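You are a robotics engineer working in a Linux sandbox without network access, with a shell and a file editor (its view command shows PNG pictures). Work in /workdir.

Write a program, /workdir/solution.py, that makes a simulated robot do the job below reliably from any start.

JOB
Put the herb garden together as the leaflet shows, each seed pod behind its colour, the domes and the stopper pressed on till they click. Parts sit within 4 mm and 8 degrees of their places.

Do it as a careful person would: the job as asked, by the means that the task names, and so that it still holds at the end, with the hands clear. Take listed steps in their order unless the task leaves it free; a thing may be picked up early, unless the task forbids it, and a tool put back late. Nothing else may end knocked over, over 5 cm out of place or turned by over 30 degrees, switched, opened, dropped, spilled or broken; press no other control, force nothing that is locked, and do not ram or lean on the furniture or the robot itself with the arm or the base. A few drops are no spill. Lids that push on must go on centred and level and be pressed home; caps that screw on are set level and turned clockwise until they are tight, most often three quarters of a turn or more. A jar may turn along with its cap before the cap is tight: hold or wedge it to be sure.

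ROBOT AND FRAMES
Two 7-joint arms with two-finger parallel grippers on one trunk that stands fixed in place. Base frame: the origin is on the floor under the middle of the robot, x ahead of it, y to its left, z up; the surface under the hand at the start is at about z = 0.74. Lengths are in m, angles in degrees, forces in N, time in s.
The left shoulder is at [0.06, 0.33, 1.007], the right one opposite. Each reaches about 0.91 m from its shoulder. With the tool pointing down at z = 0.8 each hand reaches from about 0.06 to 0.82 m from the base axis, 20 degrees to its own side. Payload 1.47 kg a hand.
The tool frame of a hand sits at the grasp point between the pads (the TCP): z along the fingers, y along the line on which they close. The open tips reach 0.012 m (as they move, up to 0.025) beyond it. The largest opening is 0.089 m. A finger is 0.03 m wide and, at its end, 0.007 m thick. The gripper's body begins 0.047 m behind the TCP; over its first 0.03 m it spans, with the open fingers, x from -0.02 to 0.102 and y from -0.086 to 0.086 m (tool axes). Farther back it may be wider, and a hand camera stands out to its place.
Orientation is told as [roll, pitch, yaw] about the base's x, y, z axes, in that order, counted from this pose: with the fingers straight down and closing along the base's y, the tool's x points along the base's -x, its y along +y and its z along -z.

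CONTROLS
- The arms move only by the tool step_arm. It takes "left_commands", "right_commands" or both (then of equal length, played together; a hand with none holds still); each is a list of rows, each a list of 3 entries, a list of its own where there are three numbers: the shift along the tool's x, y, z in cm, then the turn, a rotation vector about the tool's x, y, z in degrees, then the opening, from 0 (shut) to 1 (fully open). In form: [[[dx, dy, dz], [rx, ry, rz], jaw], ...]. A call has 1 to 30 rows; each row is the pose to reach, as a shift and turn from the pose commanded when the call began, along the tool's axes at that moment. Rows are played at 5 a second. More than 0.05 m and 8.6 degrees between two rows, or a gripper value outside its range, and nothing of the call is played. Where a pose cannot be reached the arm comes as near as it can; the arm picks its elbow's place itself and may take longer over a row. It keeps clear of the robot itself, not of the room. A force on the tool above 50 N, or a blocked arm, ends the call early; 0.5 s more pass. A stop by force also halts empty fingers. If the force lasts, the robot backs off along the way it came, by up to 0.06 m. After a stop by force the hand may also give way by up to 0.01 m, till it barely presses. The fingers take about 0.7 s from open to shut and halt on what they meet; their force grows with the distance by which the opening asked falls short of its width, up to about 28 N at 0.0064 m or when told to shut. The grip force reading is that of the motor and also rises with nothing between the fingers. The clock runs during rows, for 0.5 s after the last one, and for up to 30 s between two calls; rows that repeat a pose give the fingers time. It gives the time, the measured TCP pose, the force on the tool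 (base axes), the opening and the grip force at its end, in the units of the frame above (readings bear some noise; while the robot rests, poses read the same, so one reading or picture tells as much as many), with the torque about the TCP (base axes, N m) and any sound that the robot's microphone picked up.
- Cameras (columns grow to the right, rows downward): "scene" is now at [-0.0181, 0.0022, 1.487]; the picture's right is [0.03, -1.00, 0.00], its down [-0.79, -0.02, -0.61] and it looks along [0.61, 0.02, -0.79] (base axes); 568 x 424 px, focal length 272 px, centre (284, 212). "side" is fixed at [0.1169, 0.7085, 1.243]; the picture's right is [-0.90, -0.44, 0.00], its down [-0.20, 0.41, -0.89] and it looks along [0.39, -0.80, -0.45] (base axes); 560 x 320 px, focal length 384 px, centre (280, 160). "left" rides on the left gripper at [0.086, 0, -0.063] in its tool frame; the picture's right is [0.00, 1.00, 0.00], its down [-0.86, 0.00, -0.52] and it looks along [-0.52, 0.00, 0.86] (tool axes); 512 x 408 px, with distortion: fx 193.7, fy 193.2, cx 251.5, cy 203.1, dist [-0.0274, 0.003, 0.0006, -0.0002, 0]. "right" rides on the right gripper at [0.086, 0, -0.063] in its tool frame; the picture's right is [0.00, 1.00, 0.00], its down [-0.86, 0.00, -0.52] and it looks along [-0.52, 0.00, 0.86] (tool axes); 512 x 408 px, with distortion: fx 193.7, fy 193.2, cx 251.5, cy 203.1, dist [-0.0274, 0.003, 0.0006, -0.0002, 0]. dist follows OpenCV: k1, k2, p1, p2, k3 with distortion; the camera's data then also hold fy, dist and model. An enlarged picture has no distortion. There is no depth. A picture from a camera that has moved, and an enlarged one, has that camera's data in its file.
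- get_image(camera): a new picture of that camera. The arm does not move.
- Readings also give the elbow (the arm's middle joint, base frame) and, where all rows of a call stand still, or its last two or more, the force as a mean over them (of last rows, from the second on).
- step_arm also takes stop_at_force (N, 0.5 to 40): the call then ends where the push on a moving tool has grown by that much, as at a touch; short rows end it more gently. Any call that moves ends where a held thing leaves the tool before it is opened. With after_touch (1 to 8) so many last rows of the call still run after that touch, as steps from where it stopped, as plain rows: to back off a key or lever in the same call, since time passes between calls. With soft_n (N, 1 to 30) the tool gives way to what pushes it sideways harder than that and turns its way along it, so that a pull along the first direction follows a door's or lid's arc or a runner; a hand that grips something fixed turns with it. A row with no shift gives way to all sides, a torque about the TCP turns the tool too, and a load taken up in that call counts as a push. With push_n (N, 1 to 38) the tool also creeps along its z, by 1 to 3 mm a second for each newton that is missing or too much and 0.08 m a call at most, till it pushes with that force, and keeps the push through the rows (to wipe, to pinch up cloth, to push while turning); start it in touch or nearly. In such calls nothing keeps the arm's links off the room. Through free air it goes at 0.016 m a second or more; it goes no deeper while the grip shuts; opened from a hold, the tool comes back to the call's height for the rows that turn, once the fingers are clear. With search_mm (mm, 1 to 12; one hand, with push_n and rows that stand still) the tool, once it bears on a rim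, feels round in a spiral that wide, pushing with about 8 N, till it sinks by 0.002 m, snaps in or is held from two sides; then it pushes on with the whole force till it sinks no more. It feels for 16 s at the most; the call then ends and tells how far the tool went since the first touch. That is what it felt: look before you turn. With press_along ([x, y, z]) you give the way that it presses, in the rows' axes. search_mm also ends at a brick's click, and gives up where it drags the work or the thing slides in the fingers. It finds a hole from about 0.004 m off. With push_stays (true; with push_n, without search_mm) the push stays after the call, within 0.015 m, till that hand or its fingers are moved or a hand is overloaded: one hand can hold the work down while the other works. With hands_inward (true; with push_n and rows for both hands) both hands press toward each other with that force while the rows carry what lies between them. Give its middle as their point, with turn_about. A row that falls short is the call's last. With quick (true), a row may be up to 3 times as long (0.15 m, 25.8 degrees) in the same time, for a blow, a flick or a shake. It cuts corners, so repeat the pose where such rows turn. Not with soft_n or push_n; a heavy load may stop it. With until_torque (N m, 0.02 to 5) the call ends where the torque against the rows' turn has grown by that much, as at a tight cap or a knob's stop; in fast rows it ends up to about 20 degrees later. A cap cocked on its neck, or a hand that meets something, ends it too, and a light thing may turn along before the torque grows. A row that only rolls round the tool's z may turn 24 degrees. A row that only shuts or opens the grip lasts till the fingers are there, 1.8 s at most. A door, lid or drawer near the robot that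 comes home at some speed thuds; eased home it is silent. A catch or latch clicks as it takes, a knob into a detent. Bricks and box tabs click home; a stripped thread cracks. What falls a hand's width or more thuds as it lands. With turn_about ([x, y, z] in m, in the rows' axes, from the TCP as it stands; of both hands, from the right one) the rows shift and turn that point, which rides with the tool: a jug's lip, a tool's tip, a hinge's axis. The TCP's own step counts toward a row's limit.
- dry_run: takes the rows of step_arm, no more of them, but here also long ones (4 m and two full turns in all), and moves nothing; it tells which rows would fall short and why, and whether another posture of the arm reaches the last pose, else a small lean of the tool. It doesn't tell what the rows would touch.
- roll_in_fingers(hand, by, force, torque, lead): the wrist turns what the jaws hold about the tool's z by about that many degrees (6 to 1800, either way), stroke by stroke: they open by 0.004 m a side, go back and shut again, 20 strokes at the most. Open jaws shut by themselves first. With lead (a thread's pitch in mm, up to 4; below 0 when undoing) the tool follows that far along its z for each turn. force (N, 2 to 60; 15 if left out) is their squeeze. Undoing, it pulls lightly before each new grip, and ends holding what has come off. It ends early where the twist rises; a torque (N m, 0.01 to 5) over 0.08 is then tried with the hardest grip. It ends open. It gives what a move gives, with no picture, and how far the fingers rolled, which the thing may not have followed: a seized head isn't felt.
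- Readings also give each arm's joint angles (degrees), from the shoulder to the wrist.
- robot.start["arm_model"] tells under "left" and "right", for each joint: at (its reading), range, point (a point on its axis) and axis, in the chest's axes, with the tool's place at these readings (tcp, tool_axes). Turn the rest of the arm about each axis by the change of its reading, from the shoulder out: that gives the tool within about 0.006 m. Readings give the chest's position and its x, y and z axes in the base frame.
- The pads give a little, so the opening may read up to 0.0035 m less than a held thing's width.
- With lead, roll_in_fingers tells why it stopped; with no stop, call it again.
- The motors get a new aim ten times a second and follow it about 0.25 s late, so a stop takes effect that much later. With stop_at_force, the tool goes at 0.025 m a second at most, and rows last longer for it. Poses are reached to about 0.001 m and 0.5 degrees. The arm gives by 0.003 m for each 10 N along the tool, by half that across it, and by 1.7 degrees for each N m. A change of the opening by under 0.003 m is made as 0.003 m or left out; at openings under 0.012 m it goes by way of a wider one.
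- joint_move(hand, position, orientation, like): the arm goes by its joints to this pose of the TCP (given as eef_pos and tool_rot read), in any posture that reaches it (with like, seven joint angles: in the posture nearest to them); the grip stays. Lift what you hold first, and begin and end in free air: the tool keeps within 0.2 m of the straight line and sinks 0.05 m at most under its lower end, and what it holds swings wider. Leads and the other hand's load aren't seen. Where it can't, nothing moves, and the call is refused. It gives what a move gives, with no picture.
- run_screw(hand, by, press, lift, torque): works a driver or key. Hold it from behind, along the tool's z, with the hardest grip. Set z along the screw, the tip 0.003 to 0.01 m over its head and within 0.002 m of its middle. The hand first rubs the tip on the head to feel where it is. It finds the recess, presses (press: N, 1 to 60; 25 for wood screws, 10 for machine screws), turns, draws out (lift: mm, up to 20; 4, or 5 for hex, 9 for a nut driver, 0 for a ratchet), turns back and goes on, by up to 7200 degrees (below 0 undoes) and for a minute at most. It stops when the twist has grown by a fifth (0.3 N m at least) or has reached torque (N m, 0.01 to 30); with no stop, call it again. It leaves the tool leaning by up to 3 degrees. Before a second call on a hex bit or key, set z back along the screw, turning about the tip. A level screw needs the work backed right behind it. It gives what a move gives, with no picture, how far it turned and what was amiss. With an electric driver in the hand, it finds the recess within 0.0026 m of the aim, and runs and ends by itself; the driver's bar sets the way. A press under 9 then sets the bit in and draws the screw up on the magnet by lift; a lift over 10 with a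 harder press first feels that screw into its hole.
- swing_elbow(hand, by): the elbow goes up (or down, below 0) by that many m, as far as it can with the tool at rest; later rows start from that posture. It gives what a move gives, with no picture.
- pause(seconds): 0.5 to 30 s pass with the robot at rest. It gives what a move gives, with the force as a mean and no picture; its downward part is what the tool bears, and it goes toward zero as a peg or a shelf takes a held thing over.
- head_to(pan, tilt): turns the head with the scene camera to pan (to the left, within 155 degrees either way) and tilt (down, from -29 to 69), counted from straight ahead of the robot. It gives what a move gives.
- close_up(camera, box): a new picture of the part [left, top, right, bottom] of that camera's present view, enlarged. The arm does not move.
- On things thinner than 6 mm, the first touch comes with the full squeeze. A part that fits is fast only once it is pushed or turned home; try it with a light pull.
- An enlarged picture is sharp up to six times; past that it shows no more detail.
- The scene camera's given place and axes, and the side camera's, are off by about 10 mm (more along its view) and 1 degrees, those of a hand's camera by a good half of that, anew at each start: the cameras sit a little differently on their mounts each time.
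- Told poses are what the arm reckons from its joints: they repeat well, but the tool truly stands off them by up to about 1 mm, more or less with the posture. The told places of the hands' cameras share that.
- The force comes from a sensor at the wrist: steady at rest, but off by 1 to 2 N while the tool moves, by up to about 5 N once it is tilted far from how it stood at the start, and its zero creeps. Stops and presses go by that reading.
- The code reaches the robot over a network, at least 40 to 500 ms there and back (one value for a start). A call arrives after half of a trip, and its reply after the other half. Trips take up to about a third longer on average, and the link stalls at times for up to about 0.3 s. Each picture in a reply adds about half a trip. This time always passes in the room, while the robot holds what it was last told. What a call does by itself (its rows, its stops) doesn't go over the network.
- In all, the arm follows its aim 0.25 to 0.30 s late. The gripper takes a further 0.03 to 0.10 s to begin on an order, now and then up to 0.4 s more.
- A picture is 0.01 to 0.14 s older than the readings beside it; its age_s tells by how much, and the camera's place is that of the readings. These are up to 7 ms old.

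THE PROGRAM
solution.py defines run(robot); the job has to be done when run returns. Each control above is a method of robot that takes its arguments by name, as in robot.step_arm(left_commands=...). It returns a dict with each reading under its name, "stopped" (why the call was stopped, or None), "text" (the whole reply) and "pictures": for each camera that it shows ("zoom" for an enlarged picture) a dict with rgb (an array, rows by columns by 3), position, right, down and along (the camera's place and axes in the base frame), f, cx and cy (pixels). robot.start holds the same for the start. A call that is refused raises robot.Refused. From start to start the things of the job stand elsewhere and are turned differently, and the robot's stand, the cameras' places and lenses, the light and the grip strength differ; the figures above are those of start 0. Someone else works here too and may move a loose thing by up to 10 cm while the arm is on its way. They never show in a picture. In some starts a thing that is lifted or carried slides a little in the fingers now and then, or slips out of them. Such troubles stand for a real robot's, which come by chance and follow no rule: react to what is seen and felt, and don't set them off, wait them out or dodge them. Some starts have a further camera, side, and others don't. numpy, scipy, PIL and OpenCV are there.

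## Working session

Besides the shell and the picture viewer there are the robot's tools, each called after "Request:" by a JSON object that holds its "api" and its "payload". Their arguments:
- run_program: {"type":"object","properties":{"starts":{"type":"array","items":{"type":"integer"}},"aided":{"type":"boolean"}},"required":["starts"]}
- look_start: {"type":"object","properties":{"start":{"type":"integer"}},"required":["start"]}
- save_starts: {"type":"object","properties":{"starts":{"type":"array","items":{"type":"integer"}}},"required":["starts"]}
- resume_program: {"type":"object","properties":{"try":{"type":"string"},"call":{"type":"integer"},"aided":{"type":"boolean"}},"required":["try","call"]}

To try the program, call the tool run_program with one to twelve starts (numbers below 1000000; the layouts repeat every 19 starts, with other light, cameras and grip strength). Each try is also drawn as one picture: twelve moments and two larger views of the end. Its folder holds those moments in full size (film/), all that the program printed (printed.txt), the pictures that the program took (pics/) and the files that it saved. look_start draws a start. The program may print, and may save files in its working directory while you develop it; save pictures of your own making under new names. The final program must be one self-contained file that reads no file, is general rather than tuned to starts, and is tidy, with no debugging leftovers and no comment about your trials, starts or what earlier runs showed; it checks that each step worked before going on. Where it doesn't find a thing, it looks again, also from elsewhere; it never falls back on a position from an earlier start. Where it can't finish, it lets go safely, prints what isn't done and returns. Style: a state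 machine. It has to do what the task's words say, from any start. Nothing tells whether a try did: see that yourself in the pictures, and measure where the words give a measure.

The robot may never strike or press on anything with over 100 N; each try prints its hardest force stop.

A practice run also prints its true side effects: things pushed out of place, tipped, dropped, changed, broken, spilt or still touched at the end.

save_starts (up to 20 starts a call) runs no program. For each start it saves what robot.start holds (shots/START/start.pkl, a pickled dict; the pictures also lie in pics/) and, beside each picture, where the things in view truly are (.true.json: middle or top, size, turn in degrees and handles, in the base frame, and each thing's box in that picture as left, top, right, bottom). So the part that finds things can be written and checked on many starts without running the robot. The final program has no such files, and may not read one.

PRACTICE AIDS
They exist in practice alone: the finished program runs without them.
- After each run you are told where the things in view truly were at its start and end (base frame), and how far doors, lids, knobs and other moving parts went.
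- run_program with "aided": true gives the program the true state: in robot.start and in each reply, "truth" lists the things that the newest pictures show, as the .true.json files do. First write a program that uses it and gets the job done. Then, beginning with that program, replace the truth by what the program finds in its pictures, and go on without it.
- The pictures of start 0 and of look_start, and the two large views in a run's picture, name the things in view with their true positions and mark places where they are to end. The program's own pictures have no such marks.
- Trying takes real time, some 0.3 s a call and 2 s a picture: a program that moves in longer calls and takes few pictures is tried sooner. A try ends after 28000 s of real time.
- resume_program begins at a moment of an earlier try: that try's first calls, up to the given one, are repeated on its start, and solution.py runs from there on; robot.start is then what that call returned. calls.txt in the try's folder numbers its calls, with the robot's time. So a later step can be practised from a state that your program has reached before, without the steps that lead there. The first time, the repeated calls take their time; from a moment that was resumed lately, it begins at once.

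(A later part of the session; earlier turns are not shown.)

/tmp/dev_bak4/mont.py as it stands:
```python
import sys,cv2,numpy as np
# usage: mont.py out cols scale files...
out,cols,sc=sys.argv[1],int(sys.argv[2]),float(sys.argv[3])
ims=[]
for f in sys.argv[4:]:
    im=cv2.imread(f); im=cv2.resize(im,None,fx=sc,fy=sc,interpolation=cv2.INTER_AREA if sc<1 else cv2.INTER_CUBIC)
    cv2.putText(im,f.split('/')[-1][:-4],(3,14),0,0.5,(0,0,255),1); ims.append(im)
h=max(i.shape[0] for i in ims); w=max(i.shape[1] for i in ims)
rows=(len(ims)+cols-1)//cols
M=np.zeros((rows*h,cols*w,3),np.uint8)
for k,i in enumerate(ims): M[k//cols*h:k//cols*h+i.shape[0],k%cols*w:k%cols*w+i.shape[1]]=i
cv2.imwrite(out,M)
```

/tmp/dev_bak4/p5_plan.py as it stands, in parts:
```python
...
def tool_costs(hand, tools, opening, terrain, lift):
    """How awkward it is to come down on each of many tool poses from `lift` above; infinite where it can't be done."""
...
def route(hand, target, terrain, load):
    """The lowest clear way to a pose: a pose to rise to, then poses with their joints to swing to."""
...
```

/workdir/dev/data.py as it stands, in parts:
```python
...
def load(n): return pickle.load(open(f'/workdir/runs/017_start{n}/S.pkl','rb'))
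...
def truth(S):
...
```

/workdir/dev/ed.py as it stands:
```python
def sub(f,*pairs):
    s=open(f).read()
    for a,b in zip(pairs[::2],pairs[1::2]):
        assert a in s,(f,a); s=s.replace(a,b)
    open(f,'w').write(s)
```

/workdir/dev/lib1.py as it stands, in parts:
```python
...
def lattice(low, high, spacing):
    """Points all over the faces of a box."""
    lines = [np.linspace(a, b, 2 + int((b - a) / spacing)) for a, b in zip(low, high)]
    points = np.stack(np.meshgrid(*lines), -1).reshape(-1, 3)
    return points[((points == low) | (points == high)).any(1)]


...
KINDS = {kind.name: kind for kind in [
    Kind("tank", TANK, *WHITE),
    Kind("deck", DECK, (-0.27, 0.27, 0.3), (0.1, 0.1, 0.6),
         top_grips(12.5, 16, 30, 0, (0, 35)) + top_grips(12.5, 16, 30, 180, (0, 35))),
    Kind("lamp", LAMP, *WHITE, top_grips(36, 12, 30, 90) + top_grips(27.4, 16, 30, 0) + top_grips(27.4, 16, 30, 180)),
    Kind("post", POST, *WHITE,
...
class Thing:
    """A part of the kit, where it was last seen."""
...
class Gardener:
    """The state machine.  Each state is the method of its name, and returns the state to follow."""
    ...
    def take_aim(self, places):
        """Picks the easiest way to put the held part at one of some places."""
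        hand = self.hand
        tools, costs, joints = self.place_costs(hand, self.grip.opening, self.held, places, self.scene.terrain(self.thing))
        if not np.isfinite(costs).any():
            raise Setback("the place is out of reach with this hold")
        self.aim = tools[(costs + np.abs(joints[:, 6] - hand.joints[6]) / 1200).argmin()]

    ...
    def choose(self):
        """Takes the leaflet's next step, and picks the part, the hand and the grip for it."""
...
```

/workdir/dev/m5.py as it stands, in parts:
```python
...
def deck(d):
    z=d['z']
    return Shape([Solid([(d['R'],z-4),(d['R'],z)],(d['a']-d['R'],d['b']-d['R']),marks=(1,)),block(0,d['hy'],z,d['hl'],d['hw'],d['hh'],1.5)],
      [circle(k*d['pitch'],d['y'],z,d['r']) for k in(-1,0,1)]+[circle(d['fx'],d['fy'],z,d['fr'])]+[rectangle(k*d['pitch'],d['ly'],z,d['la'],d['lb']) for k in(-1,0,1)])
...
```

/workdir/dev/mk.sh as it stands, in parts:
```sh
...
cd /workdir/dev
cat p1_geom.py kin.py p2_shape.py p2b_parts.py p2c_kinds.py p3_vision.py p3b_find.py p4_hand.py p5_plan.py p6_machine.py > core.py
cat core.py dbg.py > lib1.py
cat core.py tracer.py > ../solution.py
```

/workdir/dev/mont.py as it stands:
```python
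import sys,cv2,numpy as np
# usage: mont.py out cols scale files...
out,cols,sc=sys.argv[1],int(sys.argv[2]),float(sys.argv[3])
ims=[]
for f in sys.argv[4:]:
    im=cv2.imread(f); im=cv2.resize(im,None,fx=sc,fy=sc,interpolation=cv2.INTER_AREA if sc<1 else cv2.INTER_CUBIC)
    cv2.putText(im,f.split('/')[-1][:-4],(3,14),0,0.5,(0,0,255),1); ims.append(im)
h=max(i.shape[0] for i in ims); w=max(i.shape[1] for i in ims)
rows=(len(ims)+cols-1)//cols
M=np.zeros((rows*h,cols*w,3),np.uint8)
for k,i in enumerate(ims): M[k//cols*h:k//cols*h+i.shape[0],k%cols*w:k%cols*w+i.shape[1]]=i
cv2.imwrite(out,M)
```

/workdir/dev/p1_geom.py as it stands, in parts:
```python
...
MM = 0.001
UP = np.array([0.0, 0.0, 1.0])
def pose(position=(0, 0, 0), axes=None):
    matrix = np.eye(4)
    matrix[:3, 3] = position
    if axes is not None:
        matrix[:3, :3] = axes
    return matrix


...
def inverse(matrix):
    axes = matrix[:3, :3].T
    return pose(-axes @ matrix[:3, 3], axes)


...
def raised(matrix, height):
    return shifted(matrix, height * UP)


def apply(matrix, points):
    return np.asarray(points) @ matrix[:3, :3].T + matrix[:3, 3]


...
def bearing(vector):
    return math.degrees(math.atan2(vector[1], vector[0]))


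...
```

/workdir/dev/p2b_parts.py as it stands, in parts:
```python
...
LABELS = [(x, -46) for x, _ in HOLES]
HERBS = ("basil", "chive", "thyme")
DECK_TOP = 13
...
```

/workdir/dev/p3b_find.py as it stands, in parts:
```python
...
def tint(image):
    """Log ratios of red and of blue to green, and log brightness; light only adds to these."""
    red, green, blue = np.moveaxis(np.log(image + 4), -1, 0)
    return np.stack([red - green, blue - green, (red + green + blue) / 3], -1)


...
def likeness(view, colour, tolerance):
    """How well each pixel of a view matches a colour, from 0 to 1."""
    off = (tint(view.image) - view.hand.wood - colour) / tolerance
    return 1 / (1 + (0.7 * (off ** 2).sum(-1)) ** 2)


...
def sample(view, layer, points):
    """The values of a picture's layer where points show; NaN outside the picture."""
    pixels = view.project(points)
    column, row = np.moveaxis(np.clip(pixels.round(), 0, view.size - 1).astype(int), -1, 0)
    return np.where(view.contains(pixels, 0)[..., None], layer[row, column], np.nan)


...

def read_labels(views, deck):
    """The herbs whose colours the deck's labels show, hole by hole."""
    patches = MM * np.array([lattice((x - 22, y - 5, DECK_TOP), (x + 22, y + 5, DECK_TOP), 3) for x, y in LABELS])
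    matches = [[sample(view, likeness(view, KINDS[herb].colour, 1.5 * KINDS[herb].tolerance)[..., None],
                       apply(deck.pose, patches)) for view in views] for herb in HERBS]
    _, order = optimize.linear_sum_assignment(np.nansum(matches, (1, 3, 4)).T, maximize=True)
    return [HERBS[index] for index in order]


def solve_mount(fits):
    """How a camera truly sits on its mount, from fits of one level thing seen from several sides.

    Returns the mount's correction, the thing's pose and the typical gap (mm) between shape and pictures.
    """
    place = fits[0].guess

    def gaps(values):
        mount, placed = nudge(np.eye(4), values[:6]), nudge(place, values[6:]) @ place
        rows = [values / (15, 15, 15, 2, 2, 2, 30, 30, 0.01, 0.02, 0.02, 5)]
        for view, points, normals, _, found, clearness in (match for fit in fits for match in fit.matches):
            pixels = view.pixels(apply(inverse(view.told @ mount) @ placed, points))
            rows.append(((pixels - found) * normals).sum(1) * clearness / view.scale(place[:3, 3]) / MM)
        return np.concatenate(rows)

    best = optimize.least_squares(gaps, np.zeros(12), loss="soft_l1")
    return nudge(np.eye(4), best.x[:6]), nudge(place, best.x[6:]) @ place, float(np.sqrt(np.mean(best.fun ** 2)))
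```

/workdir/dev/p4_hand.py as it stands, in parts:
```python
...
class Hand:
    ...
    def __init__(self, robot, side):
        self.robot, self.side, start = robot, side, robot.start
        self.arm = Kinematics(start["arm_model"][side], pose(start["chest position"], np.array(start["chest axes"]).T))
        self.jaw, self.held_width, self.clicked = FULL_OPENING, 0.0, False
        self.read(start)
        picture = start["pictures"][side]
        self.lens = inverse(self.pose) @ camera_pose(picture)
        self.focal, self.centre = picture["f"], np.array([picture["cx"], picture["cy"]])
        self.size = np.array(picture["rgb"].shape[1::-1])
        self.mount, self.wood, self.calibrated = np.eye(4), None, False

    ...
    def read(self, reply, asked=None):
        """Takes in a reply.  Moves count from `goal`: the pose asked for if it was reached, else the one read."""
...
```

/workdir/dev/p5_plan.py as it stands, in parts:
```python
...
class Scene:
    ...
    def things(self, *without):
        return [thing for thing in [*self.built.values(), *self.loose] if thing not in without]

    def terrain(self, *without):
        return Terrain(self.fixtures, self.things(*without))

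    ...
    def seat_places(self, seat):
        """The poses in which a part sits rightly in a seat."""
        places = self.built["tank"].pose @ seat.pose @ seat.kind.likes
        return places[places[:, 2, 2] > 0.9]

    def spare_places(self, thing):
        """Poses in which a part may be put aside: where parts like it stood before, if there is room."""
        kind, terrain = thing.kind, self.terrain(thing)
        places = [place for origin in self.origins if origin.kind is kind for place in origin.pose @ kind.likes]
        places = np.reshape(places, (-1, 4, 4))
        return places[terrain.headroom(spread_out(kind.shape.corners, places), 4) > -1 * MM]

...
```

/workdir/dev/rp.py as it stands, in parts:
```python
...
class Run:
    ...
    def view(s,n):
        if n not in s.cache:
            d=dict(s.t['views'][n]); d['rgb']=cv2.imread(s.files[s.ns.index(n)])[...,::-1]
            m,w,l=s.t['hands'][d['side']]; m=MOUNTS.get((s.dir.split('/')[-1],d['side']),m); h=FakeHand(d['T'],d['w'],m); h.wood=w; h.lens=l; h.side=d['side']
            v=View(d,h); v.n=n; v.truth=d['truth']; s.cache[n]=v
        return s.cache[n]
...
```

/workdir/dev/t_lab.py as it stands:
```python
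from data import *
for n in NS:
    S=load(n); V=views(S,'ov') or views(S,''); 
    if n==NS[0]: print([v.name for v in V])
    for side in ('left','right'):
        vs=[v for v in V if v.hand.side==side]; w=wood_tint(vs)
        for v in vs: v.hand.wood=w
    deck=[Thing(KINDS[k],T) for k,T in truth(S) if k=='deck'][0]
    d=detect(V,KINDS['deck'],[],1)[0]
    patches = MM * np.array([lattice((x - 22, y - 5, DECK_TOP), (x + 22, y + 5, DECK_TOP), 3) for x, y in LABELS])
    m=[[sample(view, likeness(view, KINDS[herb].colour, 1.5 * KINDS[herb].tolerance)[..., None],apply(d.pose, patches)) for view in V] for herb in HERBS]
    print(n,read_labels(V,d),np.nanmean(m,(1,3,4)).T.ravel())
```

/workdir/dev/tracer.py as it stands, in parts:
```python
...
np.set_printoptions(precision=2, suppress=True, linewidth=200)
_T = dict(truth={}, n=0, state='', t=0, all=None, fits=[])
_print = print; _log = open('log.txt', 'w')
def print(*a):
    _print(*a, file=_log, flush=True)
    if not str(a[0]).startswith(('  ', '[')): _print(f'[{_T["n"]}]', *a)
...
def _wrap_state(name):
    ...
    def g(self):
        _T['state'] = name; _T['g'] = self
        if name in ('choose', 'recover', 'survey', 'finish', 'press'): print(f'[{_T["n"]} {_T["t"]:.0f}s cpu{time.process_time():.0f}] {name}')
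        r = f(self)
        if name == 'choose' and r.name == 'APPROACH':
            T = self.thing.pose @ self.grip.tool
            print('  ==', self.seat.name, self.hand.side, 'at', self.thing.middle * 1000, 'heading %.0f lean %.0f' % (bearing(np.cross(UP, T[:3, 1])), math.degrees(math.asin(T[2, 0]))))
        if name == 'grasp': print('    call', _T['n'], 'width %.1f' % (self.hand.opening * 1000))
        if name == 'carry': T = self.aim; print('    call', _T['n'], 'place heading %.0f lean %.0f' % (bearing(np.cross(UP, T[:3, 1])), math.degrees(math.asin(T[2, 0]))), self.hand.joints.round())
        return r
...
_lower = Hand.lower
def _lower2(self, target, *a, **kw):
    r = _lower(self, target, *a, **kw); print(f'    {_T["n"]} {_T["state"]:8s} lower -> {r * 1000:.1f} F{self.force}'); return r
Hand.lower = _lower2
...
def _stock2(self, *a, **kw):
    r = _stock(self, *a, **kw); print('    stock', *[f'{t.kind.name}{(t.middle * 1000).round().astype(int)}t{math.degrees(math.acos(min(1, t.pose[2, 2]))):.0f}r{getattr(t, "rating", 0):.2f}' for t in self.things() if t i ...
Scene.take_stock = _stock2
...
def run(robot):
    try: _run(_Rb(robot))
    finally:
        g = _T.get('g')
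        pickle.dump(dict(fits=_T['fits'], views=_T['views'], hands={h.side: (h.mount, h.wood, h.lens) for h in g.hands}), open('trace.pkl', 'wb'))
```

```bash
cd /workdir/dev; mv p5_plan.py p5b_scene.py; cp /tmp/dev_bak4/p5_plan.py .; sed -i 's/p5_plan.py p6/p5_plan.py p5b_scene.py p6/' mk.sh
python3 - <<'EOF'
from ed import sub
sub('p4_hand.py','''        self.robot, self.side, start = robot, side, robot.start
''','''        self.robot, self.side, start = robot, side, robot.start
        self.sign = 1 if side == "left" else -1
''')
sub('p5_plan.py','[::3], load])','[::3], load[::max(1, len(load) // 150)]])')
s=open('p3b_find.py').read(); i=s.index('def read_labels'); j=s.index('def solve_mount')
s=s[:i]+'''def read_labels(views, deck):
    """The herbs whose colours the deck's labels show, hole by hole."""
    labels = MM * np.array([lattice((x - 22, y - 5, DECK_TOP), (x + 22, y + 5, DECK_TOP), 3) for x, y in LABELS])
    tints = np.nanmedian([sample(view, tint(view.image), apply(deck.pose, labels)) for view in views], (0, 2))
    hues = np.array([KINDS[herb].colour[:2] for herb in HERBS])
    _, order = optimize.linear_sum_assignment(np.nan_to_num(tints[:, :2]) @ hues.T, maximize=True)
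    return [HERBS[index] for index in order]


'''+s[j:]
open('p3b_find.py','w').write(s)
s=open('tracer.py').read()
s=s.replace("""def _lower2(self, target, *a, **kw):
    r = _lower(self, target, *a, **kw); print(f'    {_T["n"]} {_T["state"]:8s} lower -> {r * 1000:.1f} F{self.force}'); return r""",
"""def _lower2(self, height, *a, **kw):
    r = _lower(self, height, *a, **kw); print(f'    {_T["n"]} {_T["state"]:8s} lower {r} -> {(self.height - height) * 1000:.1f} F{self.force}'); return r""")
s=s.replace("""r{getattr(t, "rating", 0):.2f}' for t in self.things() if t in self.loose or t.kind.name == 'tank']); return r""","""' for t in self.things() if t in self.loose or t.kind.name == 'tank'], [s.kind.name for s in self.seats[5:8]]); return r""")
s=s.replace("('choose', 'recover', 'survey', 'finish', 'press')","('choose', 'recover', 'survey', 'finish', 'press', 'put_aside')")
s=s.replace("""        r = f(self)
""","""        if name == 'choose': _T['scenes'][_T['n']] = dict(built={k: (t.kind.name, t.pose) for k, t in self.scene.built.items()}, loose=[(t.kind.name, t.pose) for t in self.scene.loose],
            origins=[(t.kind.name, t.pose) for t in self.scene.origins], fixtures=self.scene.fixtures[::4, ::4].copy(), hand=self.hand.side, picks=list(self.picks))
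        r = f(self)
""").replace("all=None, fits=[])","all=None, fits=[], scenes={})").replace("dict(fits=_T['fits'], views","dict(fits=_T['fits'], scenes=_T['scenes'], views")
open('tracer.py','w').write(s)
sub('t_lab.py',"""    m=[[sample(view, likeness(view, KINDS[herb].colour, 1.5 * KINDS[herb].tolerance)[..., None],apply(d.pose, patches)) for view in V] for herb in HERBS]
    print(n,read_labels(V,d),np.nanmean(m,(1,3,4)).T.ravel())""","""    tints = np.nanmedian([sample(view, tint(view.image), apply(d.pose, patches)) for view in V], (0, 2))
    print(n,read_labels(V,d),tints[:,:2].ravel())""")
EOF
./mk.sh; python3 t_lab.py
cat > t_plan.py <<'EOF'
# offline: plan every step on true layouts
from data import *
class Rb:
    start=pickle.load(open('/workdir/shots/0/start.pkl','rb'))
def hl(T): return '%d/%d'%(bearing(np.cross(UP,T[:3,1])),round(math.degrees(math.asin(T[2,0]))))
def go(n):
    g=Gardener(Rb); sc=g.scene; sc.fixtures=np.load(f'/tmp/fix{n}.npy'); th=[Thing(KINDS[k],T) for k,T in truth(load(n))]
    sc.built={'tank':[t for t in th if t.kind.name=='tank'][0]}; sc.loose=[t for t in th if t.kind.name!='tank']; sc.origins=[Thing(t.kind,t.pose) for t in sc.loose]
    def use(h): g.hand=h
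    g.use=use; out=[]; t=time.time()
    for s in sc.seats:
        try:
            g.picks=[]; g.choose(); h=g.hand; ter=sc.terrain(g.thing); P=g.thing.pose@g.grip.tool; g.held=inverse(g.grip.tool)
            c0,j0=tool_costs(h,P[None],g.grip.opening,ter,0.07)
            h.pose=raised(P,0.03); h.joints=h.arm.inverse([h.pose])[0][0]; h.opening=g.grip.width
            try: g.take_aim(sc.spare_places(g.thing))
            except Setback: out.append('NOSPARE')
            g.take_aim(sc.seat_places(s)); c,j=tool_costs(h,g.aim[None],g.grip.opening,ter,s.depth+0.035)
            st,stops=route(h,raised(g.aim,s.depth+0.035),ter,apply(g.held,g.thing.shape.corners)); h.joints=j[0]
            out.append(f'{s.name[:2]}{s.name[-3:]}:{h.side[0]}{hl(g.aim).split("/")[1]}' + (f'({c0[0]:.1f},{c[0]:.1f})' if max(c0[0],c[0])>0.45 else '')+('V' if len(stops)>1 else '')+(f'^{st[2,3]:.2f}' if st[2,3]>1.0 else ''))
        except Setback as e: out.append(f'{s.name}: {e}!!'); break
        g.thing.pose=sc.built['tank'].pose@s.pose; sc.loose.remove(g.thing); sc.built[s.name]=g.thing
    print(n,*out,f'{time.time()-t:.1f}s')
for n in map(int,sys.argv[1:]): go(n)
EOF
python3 t_plan.py 1 5 6 8 11 12 & python3 t_plan.py 13 14 15 16 17 18; wait
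```

```text
['ov_left0', 'ov_right0', 'ov_right1', 'ov_left1']
1 ['basil', 'chive', 'thyme'] [-0.17 -0.2   0.11  0.21  0.33 -0.23]
5 ['basil', 'chive', 'thyme'] [-0.07 -0.19  0.18  0.17  0.35 -0.22]
6 ['basil', 'chive', 'thyme'] [-0.07 -0.24  0.17  0.13  0.34 -0.28]
8 ['basil', 'chive', 'thyme'] [-0.16 -0.23  0.1   0.17  0.24 -0.25]
11 ['basil', 'chive', 'thyme'] [-0.11 -0.18  0.12  0.17  0.31 -0.2 ]
12 ['basil', 'chive', 'thyme'] [-0.06 -0.14  0.1   0.14  0.24 -0.16]
13 ['basil', 'chive', 'thyme'] [-0.13 -0.15  0.09  0.2   0.32 -0.22]
14 ['basil', 'chive', 'thyme'] [-0.1  -0.26  0.17  0.14  0.36 -0.3 ]
15 ['basil', 'chive', 'thyme'] [-0.2  -0.19  0.09  0.23  0.3  -0.23]
16 ['basil', 'chive', 'thyme'] [-0.11 -0.18  0.12  0.19  0.27 -0.2 ]
17 ['basil', 'chive', 'thyme'] [-0.16 -0.21  0.14  0.23  0.31 -0.25]
18 ['basil', 'chive', 'thyme'] [-0.12 -0.2   0.12  0.15  0.32 -0.23]
1 fiter:l0 deeck:l0 baket:l0 chket:l0 thket:l0 bapod:l0 chpod:l0 thpod:l0 baome:l0 chome:l0 thome:l-10 stper:l10 poost:l-45(0.6,0.0) laamp:r-20 15.8s
5 fiter:l0 deeck:l0 baket:l0 chket:l0 thket:l0 bapod:r0 chpod:r0 thpod:r0 baome:r0 chome:r0 thome:r0 stper:r0 poost:r-45(0.6,0.1) laamp:r10 15.9s
6 fiter:l0 deeck:l0 baket:l0 chket:l-10 thket:r-10 bapod:r0 chpod:r10 thpod:r-10 baome:r0 chome:r0 thome:r0 stper:r-10 poost:r-45(1.7,0.2) laamp:r0 15.7s
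8 fiter:l0 deeck:l-10 baket:l-10 chket:l0 thket:l0 bapod:r10 chpod:r-10 thpod:r0 baome:r10V chome:r0 thome:r0 stper:r0 poost:r-60(0.5,0.4) laamp:r0 14.6s
11 fiter:l0 deeck:l-30(0.6,0.2) baket:l0 chket:l0 thket:l-10 bapod:r0 chpod:r0 thpod:r0 baome:r0 chome:r0 thome:r0 stper:r0 poost:r-45(0.6,0.1) laamp:r0 14.2s
12 fiter:l0V deeck:l0 baket:l0 chket:l0 thket:l0 bapod:l10 chpod:l0 thpod:l0 baome:l0 chome:r0 thome:r0 stper:r10 poost:r-55(0.5,0.3) laamp:r0 13.6s
13 fiter:l0 deeck:l0 baket:l0 chket:l0 thket:l0 bapod:r0 chpod:r10 thpod:r0 baome:r0 chome:r0 thome:r-10 stper:r0 poost:r-60(1.0,0.0)V laamp:r0 15.8s
14 fiter:l10 deeck:l-10 baket:l-20 chket:l0 thket:l0 bapod:l20 chpod:l10 thpod:r0 baome:l20 chome:r-20 thome:r0 stper:r0 poost:r-45(0.1,1.0) laamp:r20 15.7s
15 fiter:l0V deeck:l0 baket:l0 chket:l10 thket:l-20 bapod:r0 chpod:r0 thpod:r-10 baome:r0 chome:r0 thome:r-10 stper:r20 poost:r-45 laamp:r10 15.2s
16 fiter:l0 deeck:l0 baket:l0 chket:l0 thket:l0 bapod:l10 chpod:l0 thpod:l0 baome:l0 chome:r0 thome:r0 stper:r0 poost:r-55(0.5,0.2) laamp:r0 15.7s
17 fiter:l0 deeck:l0 baket:l0 chket:l0 thket:l0 bapod:l10 chpod:l0 thpod:l0 baome:l0 chome:r0 thome:r-10 stper:r20 poost:r-45(0.7,0.1) laamp:r-20 14.2s
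18 fiter:l0V deeck:l0 baket:l0 chket:l0 thket:l0 bapod:l10 chpod:l0 thpod:l0 baome:l0 chome:r0 thome:r0 stper:r10 poost:r-45(0.7,0.1) laamp:r10 13.7s
```

Request:
{"api": "run_program", "payload": {"starts": [14,7], "aided": true}}

```text
start 14: the program ran to its end; ended at 773 s after 405 calls; force stops 0; side effects: none; picture: runs/025_start14/film.png
truly, at the start (base frame, m): herb garden tank middle [0.665, 0.029, 0.775], turned -162.0 degrees; filter cartridge middle [0.735, 0.431, 0.77], turned -87.0 degrees; grow deck middle [0.63, 0.292, 0.76], turned 3.0 degrees; net basket middle [0.508, 0.418, 0.766], turned -87.0 degrees; basil seed pod middle [0.491, -0.283, 0.772], turned -94.0 degrees; net basket middle [0.584, 0.423, 0.766], turned -87.0 degrees; chive seed pod middle [0.499, -0.158, 0.772], turned -94.0 degrees; net basket middle [0.66, 0.427, 0.766], turned -87.0 degrees; thyme seed pod middle [0.495, -0.22, 0.772], turned -94.0 degrees; lamp post middle [0.607, -0.373, 0.752], turned -94.0 degrees; grow lamp middle [0.643, -0.284, 0.761], turned 176.0 degrees; sprouting dome middle [0.743, -0.172, 0.761], turned -94.0 degrees; sprouting dome middle [0.666, -0.166, 0.761], turned -94.0 degrees; sprouting dome middle [0.576, -0.16, 0.761], turned -94.0 degrees; filler stopper middle [0.559, -0.315, 0.755], turned -94.0 degrees; brown parts tray middle [0.627, 0.347, 0.747], turned -87.0 degrees
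truly, at the end (base frame, m): herb garden tank middle [0.674, 0.031, 0.775], turned -162.0 degrees; filter cartridge middle [0.713, 0.033, 0.774], turned -159.0 degrees; grow deck middle [0.67, 0.043, 0.818], turned -162.0 degrees; net basket middle [0.666, 0.052, 0.804], turned -129.0 degrees; basil seed pod middle [0.736, 0.075, 0.814], turned -62.0 degrees; net basket middle [0.595, 0.029, 0.804], turned -129.0 degrees; chive seed pod middle [0.666, 0.051, 0.814], turned -77.0 degrees; net basket middle [0.737, 0.075, 0.804], turned -115.0 degrees; thyme seed pod middle [0.595, 0.029, 0.814], turned -76.0 degrees; lamp post middle [0.778, 0.001, 0.79], turned 17.0 degrees; grow lamp middle [0.643, -0.284, 0.761], turned 176.0 degrees; sprouting dome middle [0.666, 0.052, 0.834], turned -76.0 degrees; sprouting dome middle [0.595, 0.029, 0.834], turned -75.0 degrees; sprouting dome middle [0.737, 0.075, 0.834], turned -74.0 degrees; filler stopper middle [0.572, -0.02, 0.817], turned -119.0 degrees
[385] post: the part does not go in
[386] post: the place is out of reach with this hold
[387] post: there is no clear way for the right hand
[388] post: there is no clear way for the right hand
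[389] post: there is no clear way for the right hand
[390] post: there is no clear way for the right hand
[391] post: there is no clear way for the right hand
[392] post: there is no clear way for the right hand
[393] post: there is no clear way for the right hand
[394] post: there is no clear way for the right hand
[395] post: there is no clear way for the right hand
[396] post: there is no clear way for the right hand
[397] post: there is no clear way for the right hand
[398] post: there is no clear way for the right hand
[398] Not done: post, lamp

start 7: the program ran to its end; ended at 653 s after 392 calls; force stops 0; side effects: none; picture: runs/025_start7/film.png
truly, at the start (base frame, m): herb garden tank middle [0.593, 0.018, 0.775], turned 178.0 degrees; filter cartridge middle [0.686, 0.397, 0.77], turned -96.0 degrees; grow deck middle [0.562, 0.276, 0.76], turned -6.0 degrees; net basket middle [0.461, 0.42, 0.766], turned -96.0 degrees; basil seed pod middle [0.441, -0.308, 0.772], turned -90.0 degrees; net basket middle [0.536, 0.412, 0.766], turned -96.0 degrees; chive seed pod middle [0.441, -0.183, 0.772], turned -90.0 degrees; net basket middle [0.612, 0.404, 0.766], turned -96.0 degrees; thyme seed pod middle [0.441, -0.245, 0.772], turned -90.0 degrees; lamp post middle [0.564, -0.389, 0.752], turned -90.0 degrees; grow lamp middle [0.593, -0.298, 0.761], turned -180.0 degrees; sprouting dome middle [0.685, -0.178, 0.761], turned -90.0 degrees; sprouting dome middle [0.608, -0.179, 0.761], turned -90.0 degrees; sprouting dome middle [0.518, -0.179, 0.761], turned -90.0 degrees; filler stopper middle [0.512, -0.335, 0.755], turned -90.0 degrees; brown parts tray middle [0.563, -0.277, 0.747], turned -90.0 degrees
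truly, at the end (base frame, m): herb garden tank middle [0.599, 0.014, 0.775], turned 178.0 degrees; filter cartridge middle [0.637, 0.004, 0.773], turned -128.0 degrees; grow deck middle [0.599, 0.027, 0.818], turned 178.0 degrees; net basket middle [0.599, 0.037, 0.804], turned -159.0 degrees; basil seed pod middle [0.673, 0.034, 0.814], turned -71.0 degrees; net basket middle [0.523, 0.038, 0.804], turned -128.0 degrees; chive seed pod middle [0.599, 0.037, 0.814], turned -79.0 degrees; net basket middle [0.674, 0.034, 0.804], turned -125.0 degrees; thyme seed pod middle [0.522, 0.039, 0.814], turned -62.0 degrees; lamp post middle [0.598, -0.045, 0.865], turned 178.0 degrees; grow lamp middle [0.599, 0.001, 0.948], turned 178.0 degrees; sprouting dome middle [0.599, 0.037, 0.834], turned -63.0 degrees; sprouting dome middle [0.523, 0.038, 0.834], turned -61.0 degrees; sprouting dome middle [0.674, 0.034, 0.834], turned -61.0 degrees; filler stopper middle [0.486, -0.001, 0.817], turned -107.0 degrees; brown parts tray middle [0.567, 0.331, 0.747], turned -96.0 degrees
[352] refused joint_move it found no way there; nothing moved
[352] refused joint_move it found no way there; nothing moved
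[388] The herb garden is put together.
```

```bash
cd /workdir/runs/025_start14; grep -n "== post" log.txt; sed -n '/== post/,$p' log.txt | cut -c1-200 | head -50; tail -30 calls.txt | cut -c1-220
```

```text
286:  == post right at [ 606.47 -372.87  752.43] heading -4 lean 30
  == post right at [ 606.47 -372.87  752.43] heading -4 lean 30
    367 approach POST    q0.77 n154 d[ 0.02  0.23 -2.61  0.    0.   -0.09]
    369 grasp    lower False -> -0.1 F[-0.1 -0.2 -0.3]
    370 grasp    POST    q0.74 n150 d[-0.02 -0.25 -0.39  0.    0.    0.08]
    call 372 width 24.2
    call 375 place heading -72 lean -60 [ 1. 60. 11. 42. 49. 92. 75.]
    376 align    POST    q0.60 n118 d[ 3.35  0.63  4.74 -0.06  0.01  0.22]
    376 align    POST    q0.61 n118 d[ 2.72  0.57  4.91 -0.14  0.49  0.21]
    376 align    TANK    q0.73 n33 d[ 3.55  3.52 -0.37  0.    0.   -0.24]
    379 align    POST    q0.80 n137 d[ 0.2   0.49 -0.39  0.02 -0.01 -0.17]
    379 align    POST    q0.83 n140 d[ 1.19  0.6  -0.9   0.08 -0.74 -0.24]
    379 align    TANK    q0.85 n79 d[ 3.    4.54 -0.73  0.    0.   -0.16]
    381 align    POST    q0.82 n137 d[ 0.23  0.37 -0.03  0.01 -0.01 -0.09]
    381 align    POST    q0.83 n138 d[ 1.03  0.4  -0.55  0.03 -0.61 -0.1 ]
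    381 align    TANK    q0.69 n147 d[ 3.19  4.17 -0.84  0.    0.   -0.23]
    383 insert   lower True -> 44.8 F[ 0.3 -0.1  0. ]
    385 insert   press 5 idle[ 0.2 -0.3 -1. ] moved[ 0.1 -0.1 -0.1] F[0.4 0.1 0.1]
post: the part does not go in
[385 731s cpu64] recover
post: the place is out of reach with this hold
[386 733s cpu64] recover
[387 734s cpu64] put_aside
post: there is no clear way for the right hand
[387 734s cpu64] recover
[388 736s cpu64] put_aside
post: there is no clear way for the right hand
[388 736s cpu65] recover
[389 738s cpu65] put_aside
post: there is no clear way for the right hand
[389 738s cpu65] recover
[390 739s cpu65] put_aside
post: there is no clear way for the right hand
[390 739s cpu65] recover
[391 741s cpu65] put_aside
post: there is no clear way for the right hand
[391 741s cpu66] recover
[392 743s cpu66] put_aside
post: there is no clear way for the right hand
[392 743s cpu66] recover
[393 744s cpu66] put_aside
post: there is no clear way for the right hand
[393 744s cpu66] recover
[394 746s cpu66] put_aside
post: there is no clear way for the right hand
[394 746s cpu67] recover
[395 747s cpu67] put_aside
post: there is no clear way for the right hand
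[395 747s cpu67] recover
[396 749s cpu67] put_aside
post: there is no clear way for the right hand
376 715.3 s close_up
377 716.8 s step_arm
378 718.5 s step_arm
379 719.0 s close_up
380 721.3 s step_arm
381 721.8 s close_up
382 723.8 s step_arm
383 725.5 s step_arm
384 728.5 s step_arm
385 731.0 s step_arm
386 732.9 s step_arm
387 734.4 s step_arm
388 736.1 s step_arm
389 737.9 s step_arm
390 739.4 s step_arm
391 740.9 s step_arm
392 742.6 s step_arm
393 744.3 s step_arm
394 745.9 s step_arm
395 747.4 s step_arm
396 749.0 s step_arm
397 750.4 s step_arm
398 752.0 s step_arm
399 759.5 s step_arm
400 762.1 s step_arm
401 763.7 s step_arm
402 765.7 s step_arm
403 767.3 s step_arm
404 770.8 s joint_move
405 772.3 s step_arm
```

View /workdir/runs/025_start14/film.png

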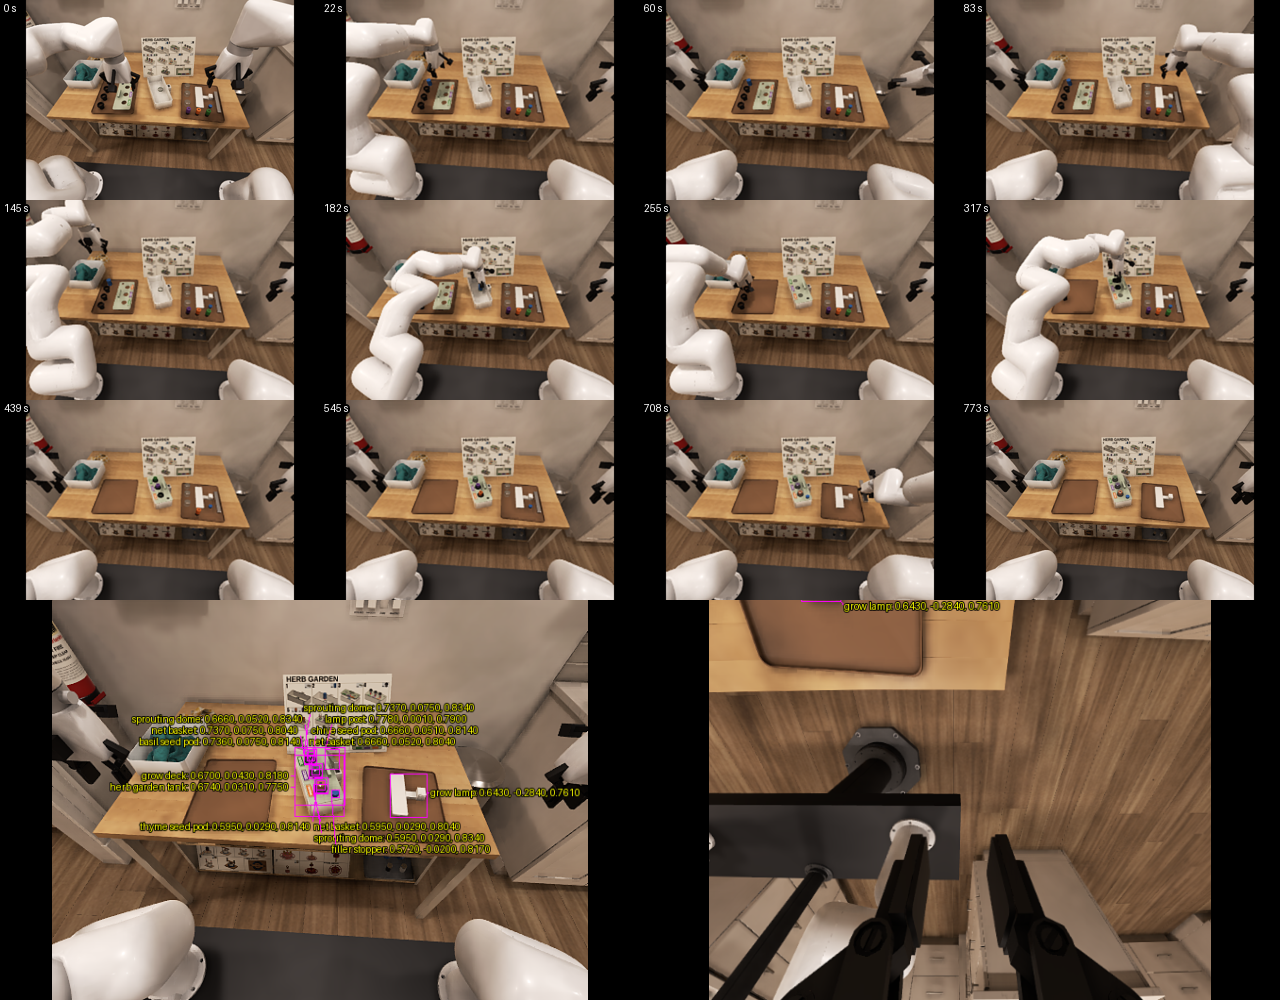

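```bash
cd /workdir/runs/025_start14; grep -n "mount\|stock" log.txt | cut -c1-250; grep "TANK\|DECK\|BASKET\|==" log.txt | awk '/==/{print prev; print} {prev=$0}' | cut -c1-120 | head -40; python3 /workdir/dev/mont.py /tmp/m.png 3 1 f367_approach.jpg f370_grasp.jpg f376_align.jpg f379_align.jpg f381_align.jpg
```

```text
8:    mount [-3.36  5.49 -4.11] [ 0.37  0.01 -0.28] gap 0.31
16:    mount [-3.36  5.48 -4.11] [ 0.37  0.02 -0.28] gap 0.32
24:    mount [-3.36  5.48 -4.1 ] [ 0.37  0.02 -0.28] gap 0.31
32:    mount [-2.14 -2.96 18.16] [-0.11  0.32 -0.25] gap 0.72
40:    mount [-2.04 -2.87 18.11] [-0.1   0.3  -0.28] gap 0.57
48:    mount [-2.03 -2.89 18.04] [-0.11  0.31 -0.31] gap 0.54
50:    stock tank[665  28 775]t0 deck[630 292 760]t0 lamp[ 643 -284  761]t0 post[ 606 -373  752]t90 filter[734 431 771]t0 basket[508 418 766]t0 basket[660 427 766]t0 basket[583 423 766]t0 basil[ 491 -283  772]t0 chive[ 499 -158  772]t0 thyme[ 495 -22
    26 calibrate DECK    q0.86 n430 d[-0.24  0.16  0.29 -0.    0.22 -0.08]
  == filter left at [734.37 430.92 771.14] heading 0 lean 10
    80 align    TANK    q0.51 n621 d[-1.75  0.19  0.29  0.    0.    0.53]
  == deck left at [629.68 291.85 760.22] heading 3 lean -10
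    119 check    DECK    q0.78 n386 d[ 0.19  0.12  0.14 -0.34  0.14 -0.03]
  == basil basket left at [659.53 426.66 765.87] heading -135 lean -20
    139 check    BASKET  q0.62 n328 d[ 0.1  -0.42 -0.13 -0.08  0.17  0.  ]
  == chive basket left at [507.82 418.43 766.04] heading -30 lean 0
    159 check    BASKET  q0.65 n332 d[-0.14 -0.26 -0.29 -0.15 -0.11  0.  ]
  == thyme basket left at [583.48 422.55 766.15] heading 30 lean 0
    179 check    BASKET  q0.64 n332 d[-0.01 -0.48 -0.23 -0.13 -0.08  0.  ]
  == basil pod left at [ 490.67 -282.97  771.74] heading -75 lean 20
    198 align    BASKET  q0.55 n871 d[ 0.19  0.25 -0.32  0.    0.    0.  ]
  == chive pod left at [ 498.91 -158.09  772.46] heading -90 lean 10
    221 align    BASKET  q0.59 n721 d[ 0.33 -0.21 -0.25  0.    0.    0.  ]
  == thyme pod right at [ 494.55 -219.88  772.52] heading -15 lean 0
    243 align    BASKET  q0.63 n458 d[ 1.2  -0.75 -0.31  0.    0.    0.  ]
  == basil dome left at [ 575.38 -160.76  760.86] heading -45 lean 20
    265 align    BASKET  q0.47 n468 d[-0.95  0.46 -0.11  0.    0.   -0.  ]
  == chive dome right at [ 742.37 -172.02  761.03] heading -30 lean 20
    297 align    BASKET  q0.44 n441 d[ 4.75 -1.26  0.3   0.    0.    0.  ]
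  == thyme dome right at [ 665.39 -166.91  760.98] heading -75 lean 0
    319 align    BASKET  q0.51 n425 d[-1.16  0.21 -0.15  0.    0.    0.  ]
  == stopper right at [ 558.85 -315.59  754.82] heading -75 lean 0
    349 align    DECK    q0.62 n347 d[ 1.26  1.96  0.79  0.    0.   -0.5 ]
  == post right at [ 606.47 -372.87  752.43] heading -4 lean 30
```

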